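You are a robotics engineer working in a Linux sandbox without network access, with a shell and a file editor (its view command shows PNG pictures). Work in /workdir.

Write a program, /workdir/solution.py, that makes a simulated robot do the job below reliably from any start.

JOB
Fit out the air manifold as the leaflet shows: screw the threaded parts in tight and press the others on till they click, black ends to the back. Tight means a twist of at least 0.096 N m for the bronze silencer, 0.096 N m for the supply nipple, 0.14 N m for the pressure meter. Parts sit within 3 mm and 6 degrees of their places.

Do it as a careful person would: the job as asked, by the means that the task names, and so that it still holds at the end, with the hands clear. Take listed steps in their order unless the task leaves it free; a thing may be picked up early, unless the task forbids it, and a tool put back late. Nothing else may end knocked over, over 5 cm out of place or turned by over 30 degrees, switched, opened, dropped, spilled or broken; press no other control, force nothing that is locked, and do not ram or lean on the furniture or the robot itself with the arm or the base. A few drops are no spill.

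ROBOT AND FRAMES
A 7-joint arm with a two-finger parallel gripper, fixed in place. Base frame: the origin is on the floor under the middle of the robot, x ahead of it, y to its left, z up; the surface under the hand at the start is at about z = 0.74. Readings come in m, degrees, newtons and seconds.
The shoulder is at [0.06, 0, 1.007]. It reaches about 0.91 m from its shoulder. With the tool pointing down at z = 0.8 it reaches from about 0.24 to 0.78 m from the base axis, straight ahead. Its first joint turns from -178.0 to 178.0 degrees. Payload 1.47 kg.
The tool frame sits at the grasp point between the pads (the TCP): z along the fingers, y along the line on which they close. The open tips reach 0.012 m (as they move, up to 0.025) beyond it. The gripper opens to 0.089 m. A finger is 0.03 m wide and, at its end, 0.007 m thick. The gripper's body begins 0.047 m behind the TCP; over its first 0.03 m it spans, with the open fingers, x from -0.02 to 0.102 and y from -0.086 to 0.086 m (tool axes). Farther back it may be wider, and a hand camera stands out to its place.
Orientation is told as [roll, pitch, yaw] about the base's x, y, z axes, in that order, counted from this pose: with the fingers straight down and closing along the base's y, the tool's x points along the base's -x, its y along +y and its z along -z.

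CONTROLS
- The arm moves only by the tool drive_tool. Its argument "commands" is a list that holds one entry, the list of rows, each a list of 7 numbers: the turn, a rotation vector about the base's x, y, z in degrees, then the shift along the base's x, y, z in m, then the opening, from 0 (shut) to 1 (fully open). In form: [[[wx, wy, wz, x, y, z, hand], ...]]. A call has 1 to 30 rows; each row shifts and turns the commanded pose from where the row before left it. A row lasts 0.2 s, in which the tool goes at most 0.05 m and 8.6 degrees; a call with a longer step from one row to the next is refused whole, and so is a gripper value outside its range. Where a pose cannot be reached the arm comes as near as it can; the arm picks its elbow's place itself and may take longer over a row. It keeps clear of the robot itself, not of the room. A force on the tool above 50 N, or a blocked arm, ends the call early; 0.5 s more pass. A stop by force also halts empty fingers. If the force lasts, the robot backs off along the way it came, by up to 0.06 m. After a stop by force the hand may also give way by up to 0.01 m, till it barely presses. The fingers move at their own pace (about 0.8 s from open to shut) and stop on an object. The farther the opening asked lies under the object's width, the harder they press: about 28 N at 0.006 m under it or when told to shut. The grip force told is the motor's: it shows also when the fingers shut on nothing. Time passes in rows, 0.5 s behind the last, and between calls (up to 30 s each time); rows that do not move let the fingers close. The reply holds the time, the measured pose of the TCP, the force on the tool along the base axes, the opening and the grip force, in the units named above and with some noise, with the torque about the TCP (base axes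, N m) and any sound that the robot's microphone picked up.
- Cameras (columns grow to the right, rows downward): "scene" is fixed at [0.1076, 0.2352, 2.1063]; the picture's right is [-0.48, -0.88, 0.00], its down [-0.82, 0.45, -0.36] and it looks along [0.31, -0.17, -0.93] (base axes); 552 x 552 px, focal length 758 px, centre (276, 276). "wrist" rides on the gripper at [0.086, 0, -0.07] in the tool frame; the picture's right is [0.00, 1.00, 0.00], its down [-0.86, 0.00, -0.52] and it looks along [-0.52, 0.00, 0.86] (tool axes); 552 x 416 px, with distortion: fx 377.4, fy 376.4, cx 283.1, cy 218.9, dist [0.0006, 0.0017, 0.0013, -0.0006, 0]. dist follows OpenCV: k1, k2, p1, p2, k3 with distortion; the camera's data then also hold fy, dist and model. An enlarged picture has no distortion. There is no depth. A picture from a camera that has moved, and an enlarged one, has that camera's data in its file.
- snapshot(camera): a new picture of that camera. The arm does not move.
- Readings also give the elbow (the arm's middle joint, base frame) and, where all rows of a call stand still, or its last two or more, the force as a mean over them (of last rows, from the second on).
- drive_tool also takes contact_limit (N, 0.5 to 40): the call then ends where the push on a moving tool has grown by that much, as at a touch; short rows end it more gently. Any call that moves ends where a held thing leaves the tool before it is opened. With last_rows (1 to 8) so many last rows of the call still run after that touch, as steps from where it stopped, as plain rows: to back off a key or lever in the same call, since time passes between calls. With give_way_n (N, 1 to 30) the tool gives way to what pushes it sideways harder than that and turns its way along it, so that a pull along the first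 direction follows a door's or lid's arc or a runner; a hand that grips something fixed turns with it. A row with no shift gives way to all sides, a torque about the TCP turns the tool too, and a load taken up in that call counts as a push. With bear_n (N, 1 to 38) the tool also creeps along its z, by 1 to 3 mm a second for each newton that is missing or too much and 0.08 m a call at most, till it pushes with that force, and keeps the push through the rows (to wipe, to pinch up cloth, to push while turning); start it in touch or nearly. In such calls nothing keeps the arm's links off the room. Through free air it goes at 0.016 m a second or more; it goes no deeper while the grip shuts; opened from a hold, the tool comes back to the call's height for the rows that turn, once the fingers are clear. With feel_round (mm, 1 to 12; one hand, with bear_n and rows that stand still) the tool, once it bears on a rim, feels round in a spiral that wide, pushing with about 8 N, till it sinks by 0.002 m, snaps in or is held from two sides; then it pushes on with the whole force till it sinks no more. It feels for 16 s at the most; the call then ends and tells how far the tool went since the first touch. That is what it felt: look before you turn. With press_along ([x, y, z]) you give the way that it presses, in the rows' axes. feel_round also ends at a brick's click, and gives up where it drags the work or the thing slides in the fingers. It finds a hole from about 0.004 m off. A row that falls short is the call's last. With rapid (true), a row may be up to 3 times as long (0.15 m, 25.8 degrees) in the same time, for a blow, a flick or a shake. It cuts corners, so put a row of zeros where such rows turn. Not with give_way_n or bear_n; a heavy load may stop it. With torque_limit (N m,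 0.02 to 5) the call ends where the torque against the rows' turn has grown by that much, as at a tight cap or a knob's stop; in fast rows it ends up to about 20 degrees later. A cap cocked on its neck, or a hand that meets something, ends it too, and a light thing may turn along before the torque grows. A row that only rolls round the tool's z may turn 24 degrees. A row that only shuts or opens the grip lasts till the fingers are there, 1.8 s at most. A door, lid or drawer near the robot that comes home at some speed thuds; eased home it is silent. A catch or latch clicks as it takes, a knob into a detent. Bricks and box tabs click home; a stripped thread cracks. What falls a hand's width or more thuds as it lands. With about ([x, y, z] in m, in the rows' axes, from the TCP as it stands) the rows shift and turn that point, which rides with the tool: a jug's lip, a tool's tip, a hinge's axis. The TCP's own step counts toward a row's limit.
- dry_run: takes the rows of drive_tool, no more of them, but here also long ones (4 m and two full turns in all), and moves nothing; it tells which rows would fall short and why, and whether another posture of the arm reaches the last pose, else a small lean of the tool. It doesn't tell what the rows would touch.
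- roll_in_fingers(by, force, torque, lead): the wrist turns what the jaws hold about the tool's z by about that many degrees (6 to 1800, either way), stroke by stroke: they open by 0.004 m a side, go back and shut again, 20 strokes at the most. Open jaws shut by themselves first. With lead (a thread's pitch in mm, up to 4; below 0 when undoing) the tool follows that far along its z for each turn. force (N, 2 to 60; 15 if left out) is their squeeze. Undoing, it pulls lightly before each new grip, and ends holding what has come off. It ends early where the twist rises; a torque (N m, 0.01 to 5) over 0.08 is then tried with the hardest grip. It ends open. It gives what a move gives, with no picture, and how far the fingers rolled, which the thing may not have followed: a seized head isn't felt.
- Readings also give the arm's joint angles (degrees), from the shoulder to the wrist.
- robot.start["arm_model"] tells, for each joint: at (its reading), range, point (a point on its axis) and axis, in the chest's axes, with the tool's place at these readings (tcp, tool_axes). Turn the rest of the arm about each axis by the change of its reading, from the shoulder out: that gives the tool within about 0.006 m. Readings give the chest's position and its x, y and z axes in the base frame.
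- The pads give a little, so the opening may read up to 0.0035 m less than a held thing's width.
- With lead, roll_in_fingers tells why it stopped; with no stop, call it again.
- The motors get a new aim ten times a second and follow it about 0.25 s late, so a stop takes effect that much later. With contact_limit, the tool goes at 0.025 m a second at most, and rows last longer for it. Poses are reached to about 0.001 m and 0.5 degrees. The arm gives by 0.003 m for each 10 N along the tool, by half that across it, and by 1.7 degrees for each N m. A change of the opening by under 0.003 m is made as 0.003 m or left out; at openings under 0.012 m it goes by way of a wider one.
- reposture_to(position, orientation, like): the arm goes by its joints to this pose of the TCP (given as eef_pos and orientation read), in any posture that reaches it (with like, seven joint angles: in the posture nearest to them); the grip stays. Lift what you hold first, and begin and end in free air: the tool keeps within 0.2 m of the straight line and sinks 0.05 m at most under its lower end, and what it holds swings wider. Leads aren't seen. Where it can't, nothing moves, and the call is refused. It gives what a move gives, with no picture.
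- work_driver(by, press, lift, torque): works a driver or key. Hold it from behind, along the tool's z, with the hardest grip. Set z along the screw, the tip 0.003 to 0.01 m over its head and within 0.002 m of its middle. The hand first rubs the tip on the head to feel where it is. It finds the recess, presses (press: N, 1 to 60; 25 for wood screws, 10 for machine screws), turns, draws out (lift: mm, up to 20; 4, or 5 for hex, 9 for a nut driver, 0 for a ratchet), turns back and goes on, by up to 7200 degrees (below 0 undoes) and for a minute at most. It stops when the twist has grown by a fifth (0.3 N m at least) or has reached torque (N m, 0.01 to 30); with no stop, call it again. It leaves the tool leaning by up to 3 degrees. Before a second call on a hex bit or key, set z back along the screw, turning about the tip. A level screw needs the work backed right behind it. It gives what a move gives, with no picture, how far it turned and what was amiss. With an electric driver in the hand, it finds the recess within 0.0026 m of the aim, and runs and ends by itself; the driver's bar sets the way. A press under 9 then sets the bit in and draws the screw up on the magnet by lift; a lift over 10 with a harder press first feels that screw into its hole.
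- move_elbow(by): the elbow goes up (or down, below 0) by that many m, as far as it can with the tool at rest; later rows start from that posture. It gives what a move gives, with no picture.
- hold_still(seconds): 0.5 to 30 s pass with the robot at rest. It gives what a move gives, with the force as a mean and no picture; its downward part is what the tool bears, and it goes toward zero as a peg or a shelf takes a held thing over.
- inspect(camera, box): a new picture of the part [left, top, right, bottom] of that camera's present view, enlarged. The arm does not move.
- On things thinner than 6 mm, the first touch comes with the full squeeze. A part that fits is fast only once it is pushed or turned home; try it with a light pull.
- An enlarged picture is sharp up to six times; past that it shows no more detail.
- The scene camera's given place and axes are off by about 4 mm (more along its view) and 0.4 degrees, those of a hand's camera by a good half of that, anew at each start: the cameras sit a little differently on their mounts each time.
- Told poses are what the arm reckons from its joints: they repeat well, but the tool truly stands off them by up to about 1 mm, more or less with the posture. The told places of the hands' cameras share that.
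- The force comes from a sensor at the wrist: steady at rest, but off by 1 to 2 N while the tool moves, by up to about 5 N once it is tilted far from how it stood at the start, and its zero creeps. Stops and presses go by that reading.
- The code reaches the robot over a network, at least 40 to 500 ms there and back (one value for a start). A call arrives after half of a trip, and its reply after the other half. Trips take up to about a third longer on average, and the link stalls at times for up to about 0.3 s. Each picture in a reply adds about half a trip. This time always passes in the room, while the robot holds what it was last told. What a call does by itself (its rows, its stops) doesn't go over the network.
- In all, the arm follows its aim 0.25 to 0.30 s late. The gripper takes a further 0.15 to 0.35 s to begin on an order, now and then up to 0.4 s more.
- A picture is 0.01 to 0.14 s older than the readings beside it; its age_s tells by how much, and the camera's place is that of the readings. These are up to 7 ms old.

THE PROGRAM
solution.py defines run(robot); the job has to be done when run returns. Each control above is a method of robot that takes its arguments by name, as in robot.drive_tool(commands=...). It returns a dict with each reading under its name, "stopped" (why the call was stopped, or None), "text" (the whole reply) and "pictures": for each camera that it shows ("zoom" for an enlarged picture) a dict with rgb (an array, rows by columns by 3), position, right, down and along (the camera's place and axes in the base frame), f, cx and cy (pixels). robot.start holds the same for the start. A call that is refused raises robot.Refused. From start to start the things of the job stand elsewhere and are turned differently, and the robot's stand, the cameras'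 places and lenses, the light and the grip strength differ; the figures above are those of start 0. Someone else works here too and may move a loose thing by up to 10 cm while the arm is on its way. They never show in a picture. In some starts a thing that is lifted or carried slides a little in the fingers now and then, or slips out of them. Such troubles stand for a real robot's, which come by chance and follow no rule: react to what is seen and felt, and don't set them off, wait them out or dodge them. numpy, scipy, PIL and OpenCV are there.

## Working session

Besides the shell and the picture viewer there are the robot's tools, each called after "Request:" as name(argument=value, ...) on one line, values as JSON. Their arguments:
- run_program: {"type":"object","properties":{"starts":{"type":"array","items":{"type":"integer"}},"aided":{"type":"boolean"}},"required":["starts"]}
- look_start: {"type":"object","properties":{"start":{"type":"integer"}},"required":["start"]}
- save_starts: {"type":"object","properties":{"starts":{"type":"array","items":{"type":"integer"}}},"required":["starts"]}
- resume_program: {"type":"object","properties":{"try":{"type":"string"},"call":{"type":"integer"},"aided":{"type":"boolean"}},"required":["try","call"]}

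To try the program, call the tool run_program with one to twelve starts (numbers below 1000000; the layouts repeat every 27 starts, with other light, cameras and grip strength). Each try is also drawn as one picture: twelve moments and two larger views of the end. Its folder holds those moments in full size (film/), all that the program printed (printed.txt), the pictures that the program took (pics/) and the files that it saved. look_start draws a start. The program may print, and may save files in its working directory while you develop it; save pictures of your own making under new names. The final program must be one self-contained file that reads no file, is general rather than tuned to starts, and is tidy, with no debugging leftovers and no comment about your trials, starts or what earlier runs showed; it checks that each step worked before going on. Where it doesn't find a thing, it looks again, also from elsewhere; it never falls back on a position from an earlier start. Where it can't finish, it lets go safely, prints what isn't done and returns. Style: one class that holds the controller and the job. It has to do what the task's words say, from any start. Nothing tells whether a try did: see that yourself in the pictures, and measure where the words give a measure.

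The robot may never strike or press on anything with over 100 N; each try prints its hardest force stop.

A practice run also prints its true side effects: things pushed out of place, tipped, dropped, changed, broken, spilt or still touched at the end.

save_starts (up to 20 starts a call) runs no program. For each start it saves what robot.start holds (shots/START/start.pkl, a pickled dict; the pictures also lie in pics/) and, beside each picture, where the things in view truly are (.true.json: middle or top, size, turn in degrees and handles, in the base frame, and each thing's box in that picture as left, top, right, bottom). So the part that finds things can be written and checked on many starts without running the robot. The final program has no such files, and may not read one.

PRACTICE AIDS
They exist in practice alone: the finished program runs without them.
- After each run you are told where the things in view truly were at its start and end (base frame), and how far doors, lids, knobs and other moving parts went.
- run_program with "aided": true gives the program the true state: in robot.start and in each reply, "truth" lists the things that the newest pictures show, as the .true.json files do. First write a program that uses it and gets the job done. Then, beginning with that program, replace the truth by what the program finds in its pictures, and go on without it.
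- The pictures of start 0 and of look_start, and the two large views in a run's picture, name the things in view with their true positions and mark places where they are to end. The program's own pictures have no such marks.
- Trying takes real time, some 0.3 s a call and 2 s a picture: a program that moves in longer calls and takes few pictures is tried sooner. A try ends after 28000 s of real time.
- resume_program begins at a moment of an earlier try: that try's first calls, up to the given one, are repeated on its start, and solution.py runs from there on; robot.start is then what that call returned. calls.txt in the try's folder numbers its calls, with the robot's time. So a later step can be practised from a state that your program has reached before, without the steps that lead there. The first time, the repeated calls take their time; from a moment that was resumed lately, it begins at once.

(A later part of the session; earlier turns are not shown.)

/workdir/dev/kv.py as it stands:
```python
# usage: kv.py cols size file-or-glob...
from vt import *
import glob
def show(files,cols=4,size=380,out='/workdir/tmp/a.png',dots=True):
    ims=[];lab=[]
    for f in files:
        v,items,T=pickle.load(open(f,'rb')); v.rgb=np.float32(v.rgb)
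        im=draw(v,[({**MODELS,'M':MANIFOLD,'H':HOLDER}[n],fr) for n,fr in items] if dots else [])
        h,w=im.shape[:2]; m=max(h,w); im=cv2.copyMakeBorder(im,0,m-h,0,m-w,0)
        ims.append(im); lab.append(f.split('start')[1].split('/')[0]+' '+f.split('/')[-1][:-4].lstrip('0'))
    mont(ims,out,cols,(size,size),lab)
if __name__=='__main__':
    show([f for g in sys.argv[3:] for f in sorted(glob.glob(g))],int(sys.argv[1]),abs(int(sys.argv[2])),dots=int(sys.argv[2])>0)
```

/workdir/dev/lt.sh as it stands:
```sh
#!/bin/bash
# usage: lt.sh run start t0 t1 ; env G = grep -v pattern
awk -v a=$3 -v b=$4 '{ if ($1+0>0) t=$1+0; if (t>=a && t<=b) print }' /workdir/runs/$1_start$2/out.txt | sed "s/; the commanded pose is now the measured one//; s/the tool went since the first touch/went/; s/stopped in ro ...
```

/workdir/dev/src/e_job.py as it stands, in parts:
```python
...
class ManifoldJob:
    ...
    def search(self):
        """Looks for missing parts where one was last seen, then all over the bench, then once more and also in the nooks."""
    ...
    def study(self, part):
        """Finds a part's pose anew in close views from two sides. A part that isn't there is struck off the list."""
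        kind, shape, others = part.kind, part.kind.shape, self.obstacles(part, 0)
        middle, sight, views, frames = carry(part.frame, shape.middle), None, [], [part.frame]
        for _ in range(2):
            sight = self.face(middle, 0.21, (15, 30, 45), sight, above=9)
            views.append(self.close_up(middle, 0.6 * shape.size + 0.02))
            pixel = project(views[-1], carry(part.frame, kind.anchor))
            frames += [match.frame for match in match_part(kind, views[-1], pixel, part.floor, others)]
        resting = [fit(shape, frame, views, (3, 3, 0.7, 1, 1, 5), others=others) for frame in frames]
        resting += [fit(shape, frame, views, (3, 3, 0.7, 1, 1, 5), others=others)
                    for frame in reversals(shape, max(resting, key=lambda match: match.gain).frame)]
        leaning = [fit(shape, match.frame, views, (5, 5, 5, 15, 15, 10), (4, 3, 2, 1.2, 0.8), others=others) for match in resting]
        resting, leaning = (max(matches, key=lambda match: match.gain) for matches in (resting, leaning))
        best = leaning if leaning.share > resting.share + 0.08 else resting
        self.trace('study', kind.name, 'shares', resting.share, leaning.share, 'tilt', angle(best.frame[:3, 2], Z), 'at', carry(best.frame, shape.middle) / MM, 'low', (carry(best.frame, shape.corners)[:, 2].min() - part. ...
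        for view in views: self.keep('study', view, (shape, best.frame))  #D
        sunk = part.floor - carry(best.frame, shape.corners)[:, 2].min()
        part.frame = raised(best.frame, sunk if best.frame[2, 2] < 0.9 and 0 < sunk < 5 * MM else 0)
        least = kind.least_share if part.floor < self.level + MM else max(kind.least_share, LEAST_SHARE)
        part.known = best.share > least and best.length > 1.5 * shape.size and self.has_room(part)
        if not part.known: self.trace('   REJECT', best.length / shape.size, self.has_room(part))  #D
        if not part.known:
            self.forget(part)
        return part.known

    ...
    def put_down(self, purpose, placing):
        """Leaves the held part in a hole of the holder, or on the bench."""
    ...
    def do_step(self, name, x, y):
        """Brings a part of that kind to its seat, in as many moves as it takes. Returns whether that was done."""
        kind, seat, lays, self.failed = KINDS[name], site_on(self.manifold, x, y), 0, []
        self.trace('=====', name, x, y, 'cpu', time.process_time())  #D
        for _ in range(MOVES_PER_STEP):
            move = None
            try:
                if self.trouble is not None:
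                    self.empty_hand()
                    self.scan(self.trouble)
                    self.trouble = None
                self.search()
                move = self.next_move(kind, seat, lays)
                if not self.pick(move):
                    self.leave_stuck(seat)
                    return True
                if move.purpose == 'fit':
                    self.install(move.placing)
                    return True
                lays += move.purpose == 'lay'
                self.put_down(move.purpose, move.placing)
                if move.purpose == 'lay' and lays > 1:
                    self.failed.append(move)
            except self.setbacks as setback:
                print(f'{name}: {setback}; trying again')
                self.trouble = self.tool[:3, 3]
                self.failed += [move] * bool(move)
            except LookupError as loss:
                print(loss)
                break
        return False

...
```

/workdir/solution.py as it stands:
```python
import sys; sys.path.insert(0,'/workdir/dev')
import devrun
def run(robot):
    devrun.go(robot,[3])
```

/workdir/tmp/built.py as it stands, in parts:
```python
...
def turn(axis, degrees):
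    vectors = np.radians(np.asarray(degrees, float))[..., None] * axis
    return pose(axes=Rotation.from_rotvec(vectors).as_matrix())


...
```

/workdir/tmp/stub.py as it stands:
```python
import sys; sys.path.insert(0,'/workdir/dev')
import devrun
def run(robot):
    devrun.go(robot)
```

Request:
run_program(starts=[47,67,69,58,71,70], aided=true)

```text
start 47: the program ran to its end; ended at 262 s after 99 calls; force stops 0; side effects: none; picture: runs/030_start47/film.png
truly, at the start (base frame, m): red solenoid valve middle [0.609, 0.362, 0.752], turned -80.0 degrees; green solenoid valve middle [0.516, 0.227, 0.752], turned -142.0 degrees; blue solenoid valve middle [0.644, 0.249, 0.752], turned 138.0 degrees; blanking plate middle [0.504, 0.054, 0.749], turned 168.0 degrees; hose fitting middle [0.62, -0.437, 0.748], turned 38.0 degrees; hose fitting middle [0.543, -0.071, 0.748], turned -48.0 degrees; hose fitting middle [0.692, -0.249, 0.763], turned -44.0 degrees; port stopper middle [0.498, -0.109, 0.748], turned -91.0 degrees; bronze silencer middle [0.703, -0.479, 0.749], turned -179.0 degrees; bronze silencer middle [0.766, -0.087, 0.749], turned 164.0 degrees; supply nipple middle [0.57, -0.361, 0.75], turned 137.0 degrees; pressure meter middle [0.742, -0.26, 0.759], turned -107.0 degrees; regulator cap middle [0.796, 0.358, 0.752], turned 144.0 degrees
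truly, at the end (base frame, m): red solenoid valve middle [0.609, 0.362, 0.752], turned -80.0 degrees; green solenoid valve middle [0.516, 0.227, 0.752], turned -142.0 degrees; blue solenoid valve middle [0.644, 0.249, 0.752], turned 138.0 degrees; blanking plate middle [0.504, 0.054, 0.749], turned 168.0 degrees; hose fitting middle [0.62, -0.437, 0.748], turned 38.0 degrees; hose fitting middle [0.543, -0.071, 0.748], turned -48.0 degrees; hose fitting middle [0.692, -0.249, 0.763], turned -44.0 degrees; port stopper middle [0.498, -0.109, 0.748], turned -91.0 degrees; bronze silencer middle [0.703, -0.479, 0.749], turned -179.0 degrees; bronze silencer middle [0.766, -0.087, 0.749], turned 164.0 degrees; supply nipple middle [0.665, -0.141, 0.789], turned -149.0 degrees; pressure meter middle [0.742, -0.26, 0.759], turned -107.0 degrees; regulator cap middle [0.796, 0.358, 0.752], turned 144.0 degrees; valve block leaflet middle [0.948, 0.03, 0.873], turned -100.0 degrees

start 67: the program ran to its end; ended at 310 s after 156 calls; force stops 0; side effects: none; picture: runs/030_start67/film.png
truly, at the start (base frame, m): red solenoid valve middle [0.404, 0.338, 0.752], turned -134.0 degrees; green solenoid valve middle [0.611, 0.505, 0.752], turned 162.0 degrees; blue solenoid valve middle [0.515, 0.301, 0.752], turned 154.0 degrees; blanking plate middle [0.706, 0.186, 0.749], turned 156.0 degrees; hose fitting middle [0.633, -0.155, 0.748], turned -61.0 degrees; hose fitting middle [0.546, -0.216, 0.748], turned 12.0 degrees; hose fitting middle [0.391, -0.252, 0.748], turned -116.0 degrees; port stopper middle [0.625, -0.45, 0.748], turned -135.0 degrees; bronze silencer middle [0.708, 0.077, 0.749], turned -54.0 degrees; bronze silencer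 middle [0.477, -0.347, 0.749], turned 48.0 degrees; supply nipple middle [0.692, -0.325, 0.75], turned 164.0 degrees; pressure meter middle [0.772, -0.132, 0.759], turned 158.0 degrees; regulator cap middle [0.658, 0.306, 0.752], turned -175.0 degrees
truly, at the end (base frame, m): red solenoid valve middle [0.404, 0.338, 0.752], turned -134.0 degrees; green solenoid valve middle [0.611, 0.505, 0.752], turned 162.0 degrees; blue solenoid valve middle [0.515, 0.301, 0.752], turned 154.0 degrees; blanking plate middle [0.706, 0.186, 0.749], turned 156.0 degrees; hose fitting middle [0.439, 0.482, 0.748], turned -60.0 degrees; hose fitting middle [0.546, -0.216, 0.748], turned 12.0 degrees; hose fitting middle [0.391, -0.252, 0.748], turned -116.0 degrees; port stopper middle [0.625, -0.45, 0.748], turned -135.0 degrees; bronze silencer middle [0.441, -0.479, 0.749], turned -179.0 degrees; bronze silencer middle [0.477, -0.347, 0.749], turned 48.0 degrees; supply nipple middle [0.615, -0.091, 0.789], turned -105.0 degrees; pressure meter middle [0.772, -0.132, 0.759], turned 158.0 degrees; regulator cap middle [0.658, 0.306, 0.752], turned -175.0 degrees; valve block leaflet middle [0.873, 0.144, 0.873], turned -83.0 degrees

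start 69: the program ran to its end; ended at 350 s after 194 calls; force stops 0; side effects: none; picture: runs/030_start69/film.png
truly, at the start (base frame, m): red solenoid valve middle [0.62, 0.393, 0.752], turned 85.0 degrees; green solenoid valve middle [0.639, 0.535, 0.752], turned 160.0 degrees; blue solenoid valve middle [0.49, 0.538, 0.752], turned -14.0 degrees; blanking plate middle [0.438, 0.322, 0.749], turned -79.0 degrees; hose fitting middle [0.721, 0.245, 0.748], turned 161.0 degrees; hose fitting middle [0.422, -0.065, 0.748], turned 83.0 degrees; hose fitting middle [0.792, -0.087, 0.748], turned -96.0 degrees; port stopper middle [0.509, -0.004, 0.748], turned 145.0 degrees; bronze silencer middle [0.804, -0.256, 0.749], turned 119.0 degrees; bronze silencer middle [0.433, 0.018, 0.749], turned 35.0 degrees; supply nipple middle [0.721, 0.065, 0.75], turned 123.0 degrees; pressure meter middle [0.559, -0.332, 0.759], turned -111.0 degrees; regulator cap middle [0.534, 0.314, 0.752], turned -91.0 degrees
truly, at the end (base frame, m): red solenoid valve middle [0.62, 0.393, 0.752], turned 85.0 degrees; green solenoid valve middle [0.639, 0.535, 0.752], turned 160.0 degrees; blue solenoid valve middle [0.49, 0.538, 0.752], turned -14.0 degrees; blanking plate middle [0.438, 0.322, 0.749], turned -79.0 degrees; hose fitting middle [0.721, 0.245, 0.748], turned 161.0 degrees; hose fitting middle [0.422, -0.065, 0.748], turned 83.0 degrees; hose fitting middle [0.792, -0.087, 0.748], turned -96.0 degrees; port stopper middle [0.509, -0.004, 0.748], turned 145.0 degrees; bronze silencer middle [0.804, -0.256, 0.749], turned 119.0 degrees; bronze silencer middle [0.433, 0.018, 0.749], turned 35.0 degrees; supply nipple middle [0.615, 0.009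, 0.789], turned -88.0 degrees; pressure meter middle [0.559, -0.332, 0.759], turned -111.0 degrees; regulator cap middle [0.534, 0.314, 0.752], turned -91.0 degrees; valve block leaflet middle [0.889, 0.158, 0.873], turned -91.0 degrees

start 58: the program ran to its end; ended at 231 s after 94 calls; force stops 0; side effects: none; picture: runs/030_start58/film.png
truly, at the start (base frame, m): red solenoid valve middle [0.386, 0.106, 0.752], turned 43.0 degrees; green solenoid valve middle [0.656, 0.481, 0.752], turned 18.0 degrees; blue solenoid valve middle [0.322, 0.319, 0.752], turned -162.0 degrees; blanking plate middle [0.504, 0.291, 0.749], turned 135.0 degrees; hose fitting middle [0.664, -0.266, 0.748], turned -51.0 degrees; hose fitting middle [0.641, -0.034, 0.748], turned -24.0 degrees; hose fitting middle [0.436, 0.028, 0.748], turned 142.0 degrees; port stopper middle [0.408, -0.421, 0.748], turned -124.0 degrees; bronze silencer middle [0.694, 0.139, 0.749], turned 122.0 degrees; bronze silencer middle [0.706, -0.028, 0.749], turned 64.0 degrees; supply nipple middle [0.599, -0.414, 0.75], turned 134.0 degrees; pressure meter middle [0.51, -0.141, 0.759], turned 30.0 degrees; regulator cap middle [0.439, 0.424, 0.752], turned 54.0 degrees
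truly, at the end (base frame, m): red solenoid valve middle [0.386, 0.106, 0.752], turned 43.0 degrees; green solenoid valve middle [0.656, 0.481, 0.752], turned 18.0 degrees; blue solenoid valve middle [0.322, 0.319, 0.752], turned -162.0 degrees; blanking plate middle [0.504, 0.291, 0.749], turned 135.0 degrees; hose fitting middle [0.664, -0.266, 0.748], turned -51.0 degrees; hose fitting middle [0.641, -0.034, 0.748], turned -24.0 degrees; hose fitting middle [0.436, 0.028, 0.748], turned 142.0 degrees; port stopper middle [0.408, -0.421, 0.748], turned -124.0 degrees; bronze silencer middle [0.694, 0.139, 0.749], turned 122.0 degrees; bronze silencer middle [0.706, -0.028, 0.749], turned 64.0 degrees; supply nipple middle [0.565, -0.091, 0.789], turned -91.0 degrees; pressure meter middle [0.51, -0.141, 0.759], turned 30.0 degrees; regulator cap middle [0.439, 0.424, 0.752], turned 54.0 degrees; valve block leaflet middle [0.849, 0.069, 0.873], turned -86.0 degrees

start 71: the program ran to its end; ended at 272 s after 117 calls; force stops 0; side effects: none; picture: runs/030_start71/film.png
truly, at the start (base frame, m): red solenoid valve middle [0.683, 0.204, 0.752], turned -108.0 degrees; green solenoid valve middle [0.795, 0.241, 0.752], turned -50.0 degrees; blue solenoid valve middle [0.565, 0.415, 0.752], turned -113.0 degrees; blanking plate middle [0.508, 0.247, 0.749], turned 37.0 degrees; hose fitting middle [0.457, 0.066, 0.748], turned -77.0 degrees; hose fitting middle [0.714, -0.336, 0.748], turned 106.0 degrees; hose fitting middle [0.441, -0.438, 0.748], turned -36.0 degrees; port stopper middle [0.433, -0.34, 0.748], turned 170.0 degrees; bronze silencer middle [0.578, -0.447, 0.749], turned 173.0 degrees; bronze silencer middle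 [0.706, 0.004, 0.749], turned 80.0 degrees; supply nipple middle [0.442, -0.199, 0.75], turned -45.0 degrees; pressure meter middle [0.364, -0.283, 0.759], turned 131.0 degrees; regulator cap middle [0.388, 0.292, 0.752], turned 47.0 degrees
truly, at the end (base frame, m): red solenoid valve middle [0.683, 0.204, 0.752], turned -108.0 degrees; green solenoid valve middle [0.795, 0.241, 0.752], turned -50.0 degrees; blue solenoid valve middle [0.565, 0.415, 0.752], turned -113.0 degrees; blanking plate middle [0.508, 0.247, 0.749], turned 37.0 degrees; hose fitting middle [0.457, 0.066, 0.748], turned -77.0 degrees; hose fitting middle [0.714, -0.336, 0.748], turned 106.0 degrees; hose fitting middle [0.441, -0.438, 0.748], turned -36.0 degrees; port stopper middle [0.433, -0.34, 0.748], turned 170.0 degrees; bronze silencer middle [0.578, -0.447, 0.749], turned 173.0 degrees; bronze silencer middle [0.706, 0.004, 0.749], turned 80.0 degrees; supply nipple middle [0.565, -0.141, 0.789], turned -123.0 degrees; pressure meter middle [0.364, -0.283, 0.759], turned 131.0 degrees; regulator cap middle [0.388, 0.292, 0.752], turned 47.0 degrees; valve block leaflet middle [0.84, -0.08, 0.873], turned -89.0 degrees

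start 70: the program ran to its end; ended at 241 s after 109 calls; force stops 0; side effects: none; picture: runs/030_start70/film.png
truly, at the start (base frame, m): red solenoid valve middle [0.591, 0.347, 0.752], turned 56.0 degrees; green solenoid valve middle [0.832, 0.281, 0.752], turned -81.0 degrees; blue solenoid valve middle [0.684, 0.254, 0.752], turned -57.0 degrees; blanking plate middle [0.541, -0.078, 0.749], turned -141.0 degrees; hose fitting middle [0.772, -0.305, 0.748], turned 153.0 degrees; hose fitting middle [0.561, -0.227, 0.748], turned 76.0 degrees; hose fitting middle [0.492, -0.259, 0.748], turned -46.0 degrees; port stopper middle [0.756, -0.154, 0.748], turned 34.0 degrees; bronze silencer middle [0.462, -0.121, 0.749], turned -29.0 degrees; bronze silencer middle [0.542, -0.161, 0.749], turned -122.0 degrees; supply nipple middle [0.686, -0.199, 0.749], turned -108.0 degrees; pressure meter middle [0.727, -0.365, 0.759], turned -123.0 degrees; regulator cap middle [0.525, 0.13, 0.752], turned 171.0 degrees
truly, at the end (base frame, m): red solenoid valve middle [0.591, 0.347, 0.752], turned 56.0 degrees; green solenoid valve middle [0.832, 0.281, 0.752], turned -81.0 degrees; blue solenoid valve middle [0.684, 0.254, 0.752], turned -57.0 degrees; blanking plate middle [0.541, -0.078, 0.749], turned -141.0 degrees; hose fitting middle [0.772, -0.305, 0.748], turned 153.0 degrees; hose fitting middle [0.561, -0.227, 0.748], turned 76.0 degrees; hose fitting middle [0.492, -0.259, 0.748], turned -46.0 degrees; port stopper middle [0.756, -0.154, 0.748], turned 34.0 degrees; bronze silencer middle [0.462, -0.121, 0.749], turned -29.0 degrees; bronze silencer middle [0.542, -0.161, 0.749], turned -122.0 degrees; supply nipple middle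 [0.665, -0.141, 0.789], turned 100.0 degrees; pressure meter middle [0.727, -0.365, 0.759], turned -123.0 degrees; regulator cap middle [0.525, 0.13, 0.752], turned 171.0 degrees; valve block leaflet middle [0.954, -0.038, 0.873], turned -89.0 degrees
```

```bash
cd /workdir; for s in 47 67 69 58 71 70; do echo "## $s"; G="site share|upright|rolled|fingers rolled|first|fixtures|missing|hover|down|proud|SETTLED" dev/lt.sh 030 $s 30 999; done
```

```text
## 47
 49.2 ===== nipple 0 -141 cpu 9.94
 56.0 new fitting [691.65,-250.98,759.33] 1.89
 68.4 study fitting shares 0.93 0.93 tilt 0.06 at [691.62,-251.12,764.81] low -9.82
 77.9 study nipple shares 0.66 0.68 tilt 90.98 at [569.92,-362.41,750.88] low 0.0
 77.9 plan nipple stand w 12.0 theta 31.98 lean 59.0 costs 2.2 2.53 early 0.0
 93.2 grip 10.6 [0.0,-0.3,-0.3]
 107.7 held shares [0.57,0.84,0.39] shift [-2.19,-1.16,-0.85] turn [-0.33,-2.96,1.65]
 113.2 beside True 0.89
 120.5 entry False [0.36,-0.31,0.06] early 0.0 [0.5,0.5,0.8]
 124.1 plan nipple fit w 22.0 theta 0.01 lean 0.07 costs 1.9 0.26 early 0.0
 141.1 grip 21.1 [-0.3,-0.1,0.0]
 150.4 held shares [0.9,0.9,0.43] shift [0.09,-0.33,-0.23] turn [0.41,1.42,-0.13]
 155.9 beside True -0.25
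 162.1 entry True [0.22,0.3,4.3] early 0.0 [-0.4,0.2,0.3]
all parts are fitted
 261.5 END cpu 20.74
## 67
 38.6 ===== nipple 0 -141 cpu 8.96
 38.6 HEMMED silencer
 50.2 study silencer shares 0.94 0.94 tilt 96.77 at [709.33,76.64,749.57] low -0.08
 50.2 plan silencer lay w 16.0 theta 96.77 lean 0.0 costs 0.39 4.88 early 0.0
 60.7 grip 16.4 [0.3,0.5,0.0]
 72.6 bench True [0.23,0.08,0.06] [0.2,0.1,-0.3]
 75.5 HEMMED fitting
 83.8 study fitting shares 0.86 0.85 tilt 90.23 at [633.71,-155.9,748.19] low -0.12
 83.8 plan fitting lay w 31.0 theta 90.0 lean 12.0 costs 2.84 5.42 early 0.0
 94.4 grip 31.3 [-0.4,0.1,0.5]
 109.2 bench True [0.07,0.12,-0.3] [-0.3,0.1,0.2]
 120.8 study nipple shares 0.7 0.7 tilt 91.0 at [693.36,-325.71,750.12] low 0.24
 120.8 plan nipple lay w 22.0 theta 79.0 lean 12.0 costs 0.49 3.89 early 0.0
 132.2 grip 22.1 [0.3,0.3,-0.2]
 143.0 bench True [0.64,0.11,0.24] [0.3,0.3,0.1]
 152.2 study nipple shares 0.55 0.57 tilt 91.1 at [482.23,-199.22,749.66] low -0.22
 152.2 plan nipple stand w 12.0 theta 32.1 lean 59.0 costs 2.14 2.21 early 0.0
 163.1 grip 10.5 [1.3,0.2,-0.5]
 173.0 held shares [0.83,0.82,0.33] shift [-0.43,-0.88,-0.42] turn [-0.62,0.36,0.57]
 177.4 beside True 0.78
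 183.4 entry False [0.1,0.76,-0.03] early 0.0 [0.0,0.5,1.6]
 186.8 plan nipple fit w 22.0 theta 0.09 lean 0.1 costs 1.61 0.2 early 0.0
 197.5 grip 19.1 [-0.9,-0.1,0.1]
 204.4 held shares [0.9,0.91,0.53] shift [0.21,-1.23,0.06] turn [0.16,0.71,0.53]
 209.4 beside True 0.82
 213.6 entry True [-0.26,0.63,4.01] early 0.0 [0.0,1.0,0.1]
all parts are fitted
 309.6 END cpu 17.13
## 69
 42.5 ===== nipple 0 -141 cpu 7.96
 53.5 study nipple shares 0.27 0.35 tilt 173.15 at [560.36,309.42,758.94] low -4.22
 53.5 plan nipple lay ROUGH w 21.28 theta 116.11 lean 59.0 costs 4.4 22.02 early 0.0
nipple: the nipple is not where it was
 77.4 study nipple shares 0.38 0.52 tilt 167.82 at [565.39,294.88,761.77] low -1.46
 77.4 REJECT 2.41 False
 87.8 new nipple [654.98,276.78,786.53] 0.76
 96.3 study nipple shares 0.18 0.18 tilt 0.23 at [660.01,276.16,798.68] low -0.12
 96.3 REJECT 1.27 True
 98.9 new nipple [548.88,301.47,775.55] 0.84
 105.1 study nipple shares 0.47 0.51 tilt 89.85 at [562.0,264.72,750.58] low 0.08
 105.1 REJECT 1.77 False
 105.1 new nipple [603.2,326.89,750.34] 0.46
 110.9 study nipple shares 0.23 0.39 tilt 88.46 at [601.18,296.83,750.84] low -1.19
 110.9 REJECT 0.81 False
 118.7 new nipple [651.85,309.76,785.84] 0.99
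 125.6 study nipple shares 0.19 0.23 tilt 1.07 at [649.4,292.08,798.63] low -0.24
 125.6 REJECT 1.33 True
 129.2 new nipple [720.45,51.45,750.36] 2.41
 136.2 study nipple shares 0.63 0.65 tilt 90.21 at [720.09,64.09,749.83] low -0.65
 136.2 plan nipple stand w 12.0 theta 65.21 lean 25.0 costs 3.22 2.39 early 0.0
nipple: the nipple is not where it was
 146.9 gone nipple 0.0 -79.05
 146.9 new nipple [739.87,-21.46,775.71] 1.5
 153.9 study nipple shares 0.61 0.61 tilt 90.2 at [736.55,-27.3,749.98] low -0.48
 153.9 plan nipple lay w 22.0 theta 90.2 lean 0.0 costs 0.25 3.81 early 0.0
 167.5 grip 22.0 [0.2,0.0,0.6]
 179.0 bench True [0.25,0.03,0.34] [0.1,0.0,0.4]
 187.8 study nipple shares 0.6 0.61 tilt 90.45 at [439.82,-240.14,750.18] low -0.29
 187.8 plan nipple stand w 12.0 theta 31.45 lean 59.0 costs 2.53 2.23 early 0.0
 203.2 grip 10.4 [0.5,0.1,0.3]
 212.3 held shares [0.81,0.8,0.42] shift [-0.62,1.36,-0.57] turn [1.4,0.33,-1.09]
 216.9 beside True 0.67
 222.9 entry False [0.14,0.18,0.17] early 0.0 [0.5,-0.1,-0.2]
 225.7 plan nipple fit w 22.0 theta 0.09 lean 0.11 costs 1.95 0.18 early 0.0
 236.1 grip 21.2 [0.1,0.0,0.1]
 243.0 held shares [0.88,0.9,0.5] shift [0.47,1.11,0.1] turn [0.36,1.63,-0.7]
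 248.0 beside True -0.06
 254.0 entry True [-0.21,-0.17,4.3] early 0.0 [1.2,0.0,0.6]
all parts are fitted
 350.3 END cpu 36.53
## 58
 37.0 ===== nipple 0 -141 cpu 8.83
 47.9 study nipple shares 0.47 0.47 tilt 90.96 at [601.58,-414.05,749.72] low -0.48
 47.9 plan nipple stand w 12.0 theta 37.96 lean 53.0 costs 2.42 2.23 early 0.0
 63.0 grip 10.4 [-0.5,0.1,0.1]
 72.7 held shares [0.76,0.77,0.45] shift [-0.63,-1.58,-0.49] turn [-0.11,0.23,0.99]
 77.0 beside True 0.84
 83.1 entry False [0.44,-0.51,0.2] early 0.0 [-0.4,0.0,1.0]
 85.9 plan nipple fit w 22.0 theta 0.08 lean 0.01 costs 1.84 0.2 early 0.0
 99.5 grip 19.2 [-2.7,-0.2,0.5]
 107.2 held shares [0.9,0.9,0.57] shift [0.5,-0.46,0.24] turn [-0.08,1.3,0.8]
 111.6 beside True 0.3
 117.0 entry True [0.06,0.37,7.41] early 0.0 [-1.5,0.5,-0.8]
 134.4 >> ['went: [-0.0004,0.0004,-0.001]'] F [4.9,-1.7,2.3] w 0.02 z 0.81
 135.2 felt [-0.74,0.77,2.91] [0.6,-0.1,0.2]
all parts are fitted
 230.5 END cpu 15.47
## 71
 40.8 ===== nipple 0 -141 cpu 9.42
 52.9 study nipple shares 0.66 0.65 tilt 90.54 at [443.44,-200.95,749.79] low -0.34
 52.9 plan nipple lay w 22.0 theta 78.54 lean 12.0 costs 0.51 3.14 early 0.0
 67.4 grip 22.0 [0.4,0.4,0.2]
 82.5 bench True [-0.17,0.12,0.03] [0.4,0.0,-0.1]
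 92.9 study nipple shares 0.65 0.65 tilt 91.56 at [400.06,438.45,750.54] low 0.44
 92.9 plan nipple stand w 12.0 theta 32.56 lean 59.0 costs 1.99 2.38 early 0.0
 109.6 grip 10.4 [0.4,-0.2,0.0]
 122.2 held shares [0.79,0.77,0.34] shift [-1.59,-2.05,-1.0] turn [-1.45,-1.04,-0.4]
 127.0 beside True 1.43
 128.2 refit [-1.91,-0.05,2.9] [0.14,-0.82,1.18]
 133.6 entry True [0.57,0.14,0.1] early 0.0 [0.0,0.2,-0.1]
 136.7 plan nipple fit w 22.0 theta 0.01 lean 0.09 costs 1.73 0.19 early 0.0
 150.3 grip 19.2 [-0.3,0.0,-0.1]
 157.9 held shares [0.6,0.65,0.43] shift [0.25,-1.05,0.32] turn [-0.23,-0.27,0.0]
 162.6 beside True -0.05
 168.5 entry True [0.09,-0.49,8.2] early 0.0 [-0.5,-0.1,0.1]
 176.1 >> ['went: [-0.0009,0.0,-0.0044]','SANK'] F [0.3,-0.1,1.0] w 0.02 z 0.81
 176.1 felt [-0.71,-0.69,3.8] [0.3,-0.1,1.0]
all parts are fitted
 271.7 END cpu 17.7
## 70
 37.0 ===== nipple 0 -141 cpu 7.37
 48.3 study nipple shares 0.72 0.8 tilt 95.4 at [686.21,-201.25,749.93] low -0.13
 48.3 plan nipple lay w 22.0 theta 83.4 lean 12.0 costs 0.41 2.61 early 0.0
 59.5 grip 22.1 [0.0,-0.1,0.0]
 71.5 bench True [0.37,-0.19,0.55] [0.1,-0.4,0.2]
 81.3 study nipple shares 0.5 0.5 tilt 91.41 at [481.5,-401.16,750.21] low 0.06
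 81.3 plan nipple stand w 12.0 theta 32.41 lean 59.0 costs 2.34 2.36 early 0.0
 96.2 grip 10.5 [-0.1,-1.6,1.0]
 107.9 held shares [0.83,0.84,0.29] shift [-1.19,1.15,-0.67] turn [1.01,-0.75,-0.77]
 113.2 beside True 0.77
 119.5 entry False [0.44,0.09,0.35] early 0.0 [-0.2,0.0,0.5]
 122.4 plan nipple fit w 22.0 theta 0.06 lean 0.15 costs 1.75 0.22 early 0.0
 136.8 grip 22.1 [-2.3,1.1,0.9]
 143.3 held shares [0.83,0.83,0.49] shift [0.23,0.95,-0.03] turn [-0.49,1.46,0.22]
 147.7 beside True 0.54
 152.4 entry True [0.18,-0.24,4.21] early 0.0 [0.2,-0.1,0.2]
all parts are fitted
 240.6 END cpu 15.52
```

```bash
cd /workdir; python3 - <<'E'
import glob,re,numpy as np
LS=dict(nipple=0.33, cap=0.55, blank=0.55, stopper=0.55)
N=[]
for f in sorted(glob.glob('runs/0[23][0-9]_start*/out.txt')):
    L=open(f).read().split('\n')
    for i,l in enumerate(L):
        m=re.search(r'study (\w+) shares (\S+) (\S+) tilt (\S+) at (.*) low (\S+)',l)
        if not m: continue
        r,le=float(m[2]),float(m[3]); lean=le>r+0.08; sh=le if lean else r
        rej='REJECT' in L[i+1]
        nxt=next((x for x in L[i+1:i+9] if re.search(r' grip |trying again',x)),'')
        if m[1]=='nipple' and not rej and ' grip ' in nxt: N.append(sh)
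        if not rej and sh<LS.get(m[1],.45)+0.12: print(f[5:16],l.strip()[:110],'|',nxt.strip()[:50])
print(np.percentile(N,[0,1,5,25,50]),len(N))
E
```

```text
021_start42 604.7 study nipple shares 0.33 0.35 tilt 90.22 at [563.29, 55.29, 786.39] low -0.06 | 613.6    grip 10.5 [-0.4, -0.5, 0.2]
021_start42 639.5 study nipple shares 0.37 0.41 tilt 179.09 at [446.86, 222.98, 762.91] low 0.14 | 648.8    grip 9.3 [-0.3, 1.3, 1.9]
021_start42 659.8 study nipple shares 0.37 0.37 tilt 178.88 at [450.01, 216.23, 762.36] low -0.42 | 669.7    grip 19.2 [-0.5, 0.3, 1.1]
024_start45 1325.5 study fitting shares 0.57 0.57 tilt 90.86 at [369.84, -273.42, 748.37] low -0.4 | 1339.2    grip 16.0 [0.2, 0.6, -1.5]
024_start48 1422.2 study fitting shares 0.56 0.55 tilt 91.0 at [439.75, -277.55, 749.02] low -0.01 | 1435.3    grip 15.7 [1.0, 0.0, 1.3]
024_start49 1629.5 study fitting shares 0.55 0.55 tilt 89.9 at [358.67, -483.65, 748.58] low -0.45 | 1644.7    grip 15.5 [-1.3, -0.3, 1.4]
028_start54 76.6 study meter shares 0.53 0.53 tilt 179.37 at [746.65, -315.41, 760.35] low 0.51 | 96.0    grip 39.6 [-0.2, -0.2, 0.3]
028_start54 119.6 study meter shares 0.55 0.57 tilt 90.01 at [358.94, -440.81, 760.72] low 0.25 | 131.8    grip 39.6 [-0.4, 0.1, 0.0]
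028_start54 876.8 study cap shares 0.62 0.62 tilt 0.34 at [688.13, -41.57, 752.93] low 0.33 | 886.8    grip 29.1 [-0.1, 0.4, 0.6]
028_start54 1304.7 study blank shares 0.65 0.64 tilt 0.86 at [590.85, 313.09, 750.46] low 0.66 | 1315.9    grip 62.1 [0.2, 0.6, 0.8]
028_start54 1407.2 study fitting shares 0.55 0.56 tilt 90.17 at [361.19, -476.92, 747.61] low -0.87 | 1420.1    grip 15.9 [-0.1, 0.1, 0.4]
028_start54 1554.7 study fitting shares 0.54 0.6 tilt 91.12 at [400.01, -320.47, 747.76] low -0.86 | 1567.3    grip 15.6 [-0.7, 0.5, 0.4]
028_start56 1543.3 study blank shares 0.64 0.66 tilt 0.54 at [649.03, 284.14, 749.62] low 0.24 | 1555.0    grip 62.0 [-0.3, 0.3, 0.1]
029_start69 687.2 study nipple shares 0.37 0.35 tilt 90.28 at [440.62, -279.52, 750.43] low -0.47 | 697.6    grip 22.0 [0.5, 0.2, -0.3]
029_start69 1473.5 study blue shares 0.55 0.53 tilt 0.32 at [440.42, 482.14, 765.27] low -1.3 | 1483.3    grip 61.9 [0.4, 0.9, 0.4]
029_start70 645.8 study nipple shares 0.4 0.4 tilt 89.97 at [481.91, -400.55, 750.23] low -0.01 | 661.2    grip 22.5 [0.6, -1.3, 1.2]
029_start74 892.5 study cap shares 0.65 0.72 tilt 1.27 at [483.17, -238.69, 752.1] low 0.89 | 901.8    grip 29.6 [0.2, 0.1, -0.8]
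030_start69 53.5 study nipple shares 0.27 0.35 tilt 173.15 at [560.36, 309.42, 758.94] low -4.22 | nipple: the nipple is not where it was; trying aga
[0.33   0.37   0.4855 0.57   0.61  ] 192
```

```bash
cd /workdir/dev; python3 kv.py 4 380 '/workdir/runs/030_start69/k/000[0-9]*study.pkl' '/workdir/runs/030_start69/k/000[0-9]*hover.pkl' '/workdir/runs/030_start69/k/0014*hover.pkl'; sed -n '/^def find_parts/,$p' src/c_vision.py
```

```text
def find_parts(kinds, views, level, bench, others):
    """The parts of these kinds that the pictures show on the bench, apart from the known solids."""
    found, known = [], placed(np.eye(4), others, 2 * MM)
    for kind in kinds:
        for view in views:
            masked = known
            for pixel in spots(view, kind.colour, kind.radius, level + 0.01, known):
                point = on_level(view, pixel, level + 0.012)
                if within_reach(point) and inside(bench, point) > 0.02 and (
                        masked is known or in_sight(view, point[None], known)[0]):
                    best = max(match_part(kind, view, pixel, level, others), key=lambda match: match.gain)
                    solids = placed(best.frame, kind.shape.solids)
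                    if best.gain > 0.3 * kind.shape.size and clearance(solids, others)[0] > -6 * MM:
                        overall = fit(kind.shape, best.frame, views, (2, 2, 1, 1, 1, 3), (2, 1.5), others=others)
                        found.append(Record(kind=kind, frame=best.frame, floor=level, gain=best.gain + overall.gain))
                        if best.share > 0.75 and best.gain > 1.4 * kind.shape.size:
                            known = joined([known, solids])
    return found


def find_on_top(kinds, view, fixture, face, others):
    """The parts of these kinds that a picture shows on a level face of a fixture, or in its holes."""
    found, floor = [], fixture[2, 3] + face.z * MM
    for kind in kinds:
        lines = [np.linspace(low, high, int((high - low) * MM / (0.7 * kind.shape.size)) + 2) for low, high in (face.x, face.y)]
        points = carry(fixture, np.array(np.meshgrid(*lines, face.z + 10)).reshape(3, -1).T * MM)
        matches = [match for pixel in project(view, points[in_sight(view, points)])
                   for match in match_part(kind, view, pixel, floor, others)]
        matches += [fit(kind.shape, site_on(fixture, *place) @ turn(Z, yaw), [view], (1.5, 1.5, 0.7, 2, 2, 15), (3, 1.5, 1),
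                        others=others) for place in face.holes for yaw in (0, 30) if kind.stem]
        found += [Record(kind=kind, frame=match.frame, floor=floor, gain=1.5 * match.gain) for match in matches
                  if match.share > kind.least_share + 0.1 and match.gain > 0.5 * kind.shape.size]
    return found


def site_on(fixture, x, y):
    return fixture @ pose([x * MM, y * MM, 0])


def solids_of(part, margin=0.0):
    return placed(part.frame, part.kind.shape.solids, margin)


def distinct(found, wanted):
    """The matches that explain the most, no two in the same room and no more of a kind than are wanted."""
    kept, wanted = [], list(wanted)
    for match in sorted(found, key=lambda match: -match.gain):
        if match.kind.name in wanted and all(clearance(solids_of(match), solids_of(other))[0] > -4 * MM for other in kept):
            kept.append(match)
            wanted.remove(match.kind.name)
    return kept
```

View /workdir/tmp/a.png

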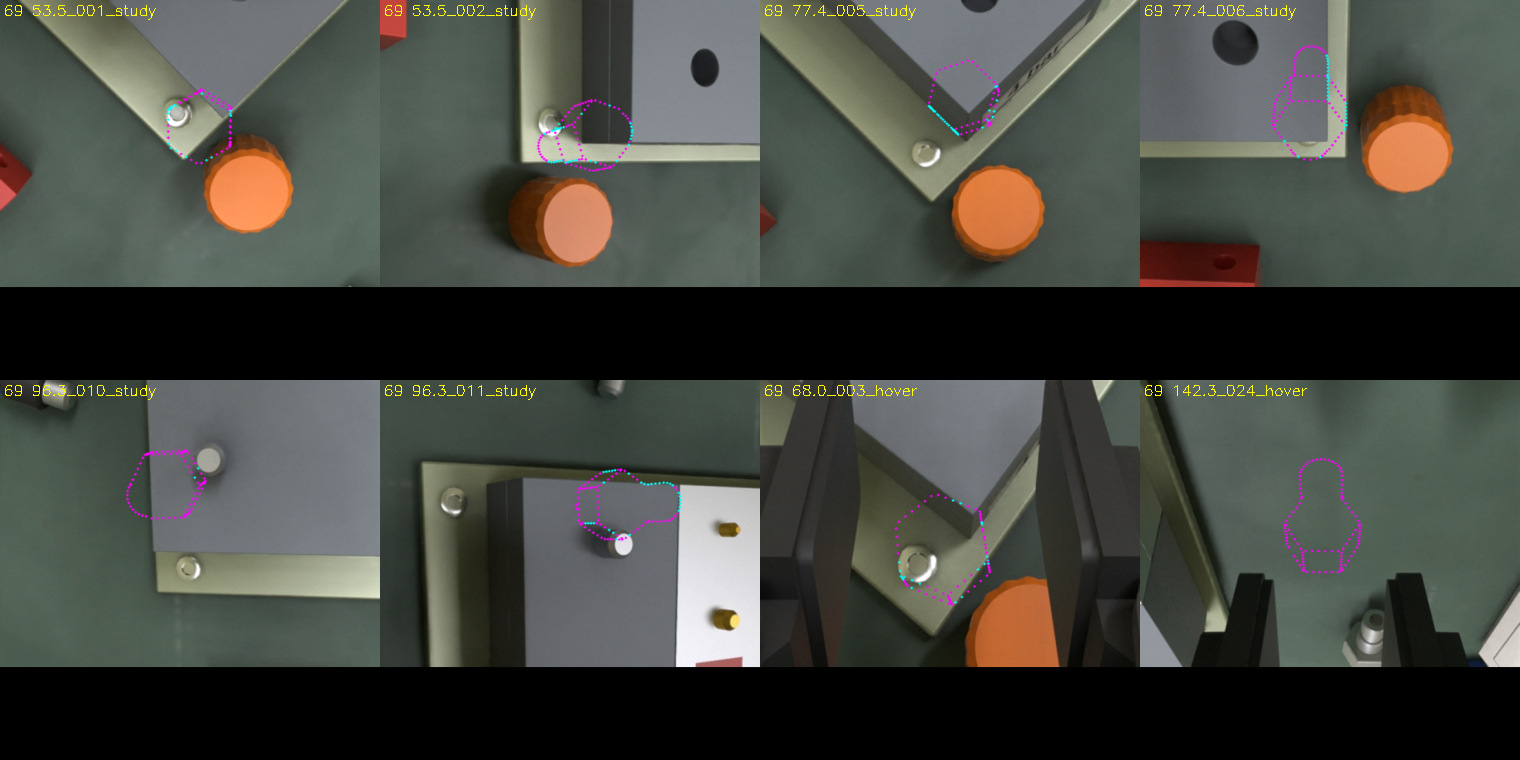

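```bash
cd /workdir/dev; python3 - <<'E'
p='src/e_job.py'; s=open(p).read()
old="""        best = leaning if leaning.share > resting.share + 0.08 else resting
"""
new="""        leaning.share -= 0.08
        best = leaning if leaning.share > resting.share else resting
"""
assert old in s; s=s.replace(old,new)
old="""                lays += move.purpose == 'lay'
                self.put_down(move.purpose, move.placing)
                if move.purpose == 'lay' and lays > 1:
                    self.failed.append(move)
"""
new="""                self.put_down(move.purpose, move.placing)
                if move.purpose == 'lay' and move.part.kind is kind:
                    self.failed += [move] * bool(lays)
                    lays += 1
"""
assert old in s; s=s.replace(old,new)
old='''        """Brings a part of that kind to its seat, in as many moves as it takes. Returns whether that was done."""
'''
new='''        """Brings a part of that kind to its seat, in as many moves as it takes. Returns whether that was done.

        Having to lay the part down more than once counts as a failure, so that other grasps and places get their turn."""
'''
assert old in s; s=s.replace(old,new)
old='''        """Finds a part's pose anew in close views from two sides. A part that isn't there is struck off the list."""
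'''
new='''        """Finds a part's pose anew in close views from two sides. A part that isn't there is struck off the list.

        A leaning pose has to fit clearly better than a resting one, and a lying part can't reach below its floor."""
'''
assert old in s; s=s.replace(old,new)
open(p,'w').write(s)
E
cd ..; cp tmp/stub.py solution.py
```

```text
(no output)
```

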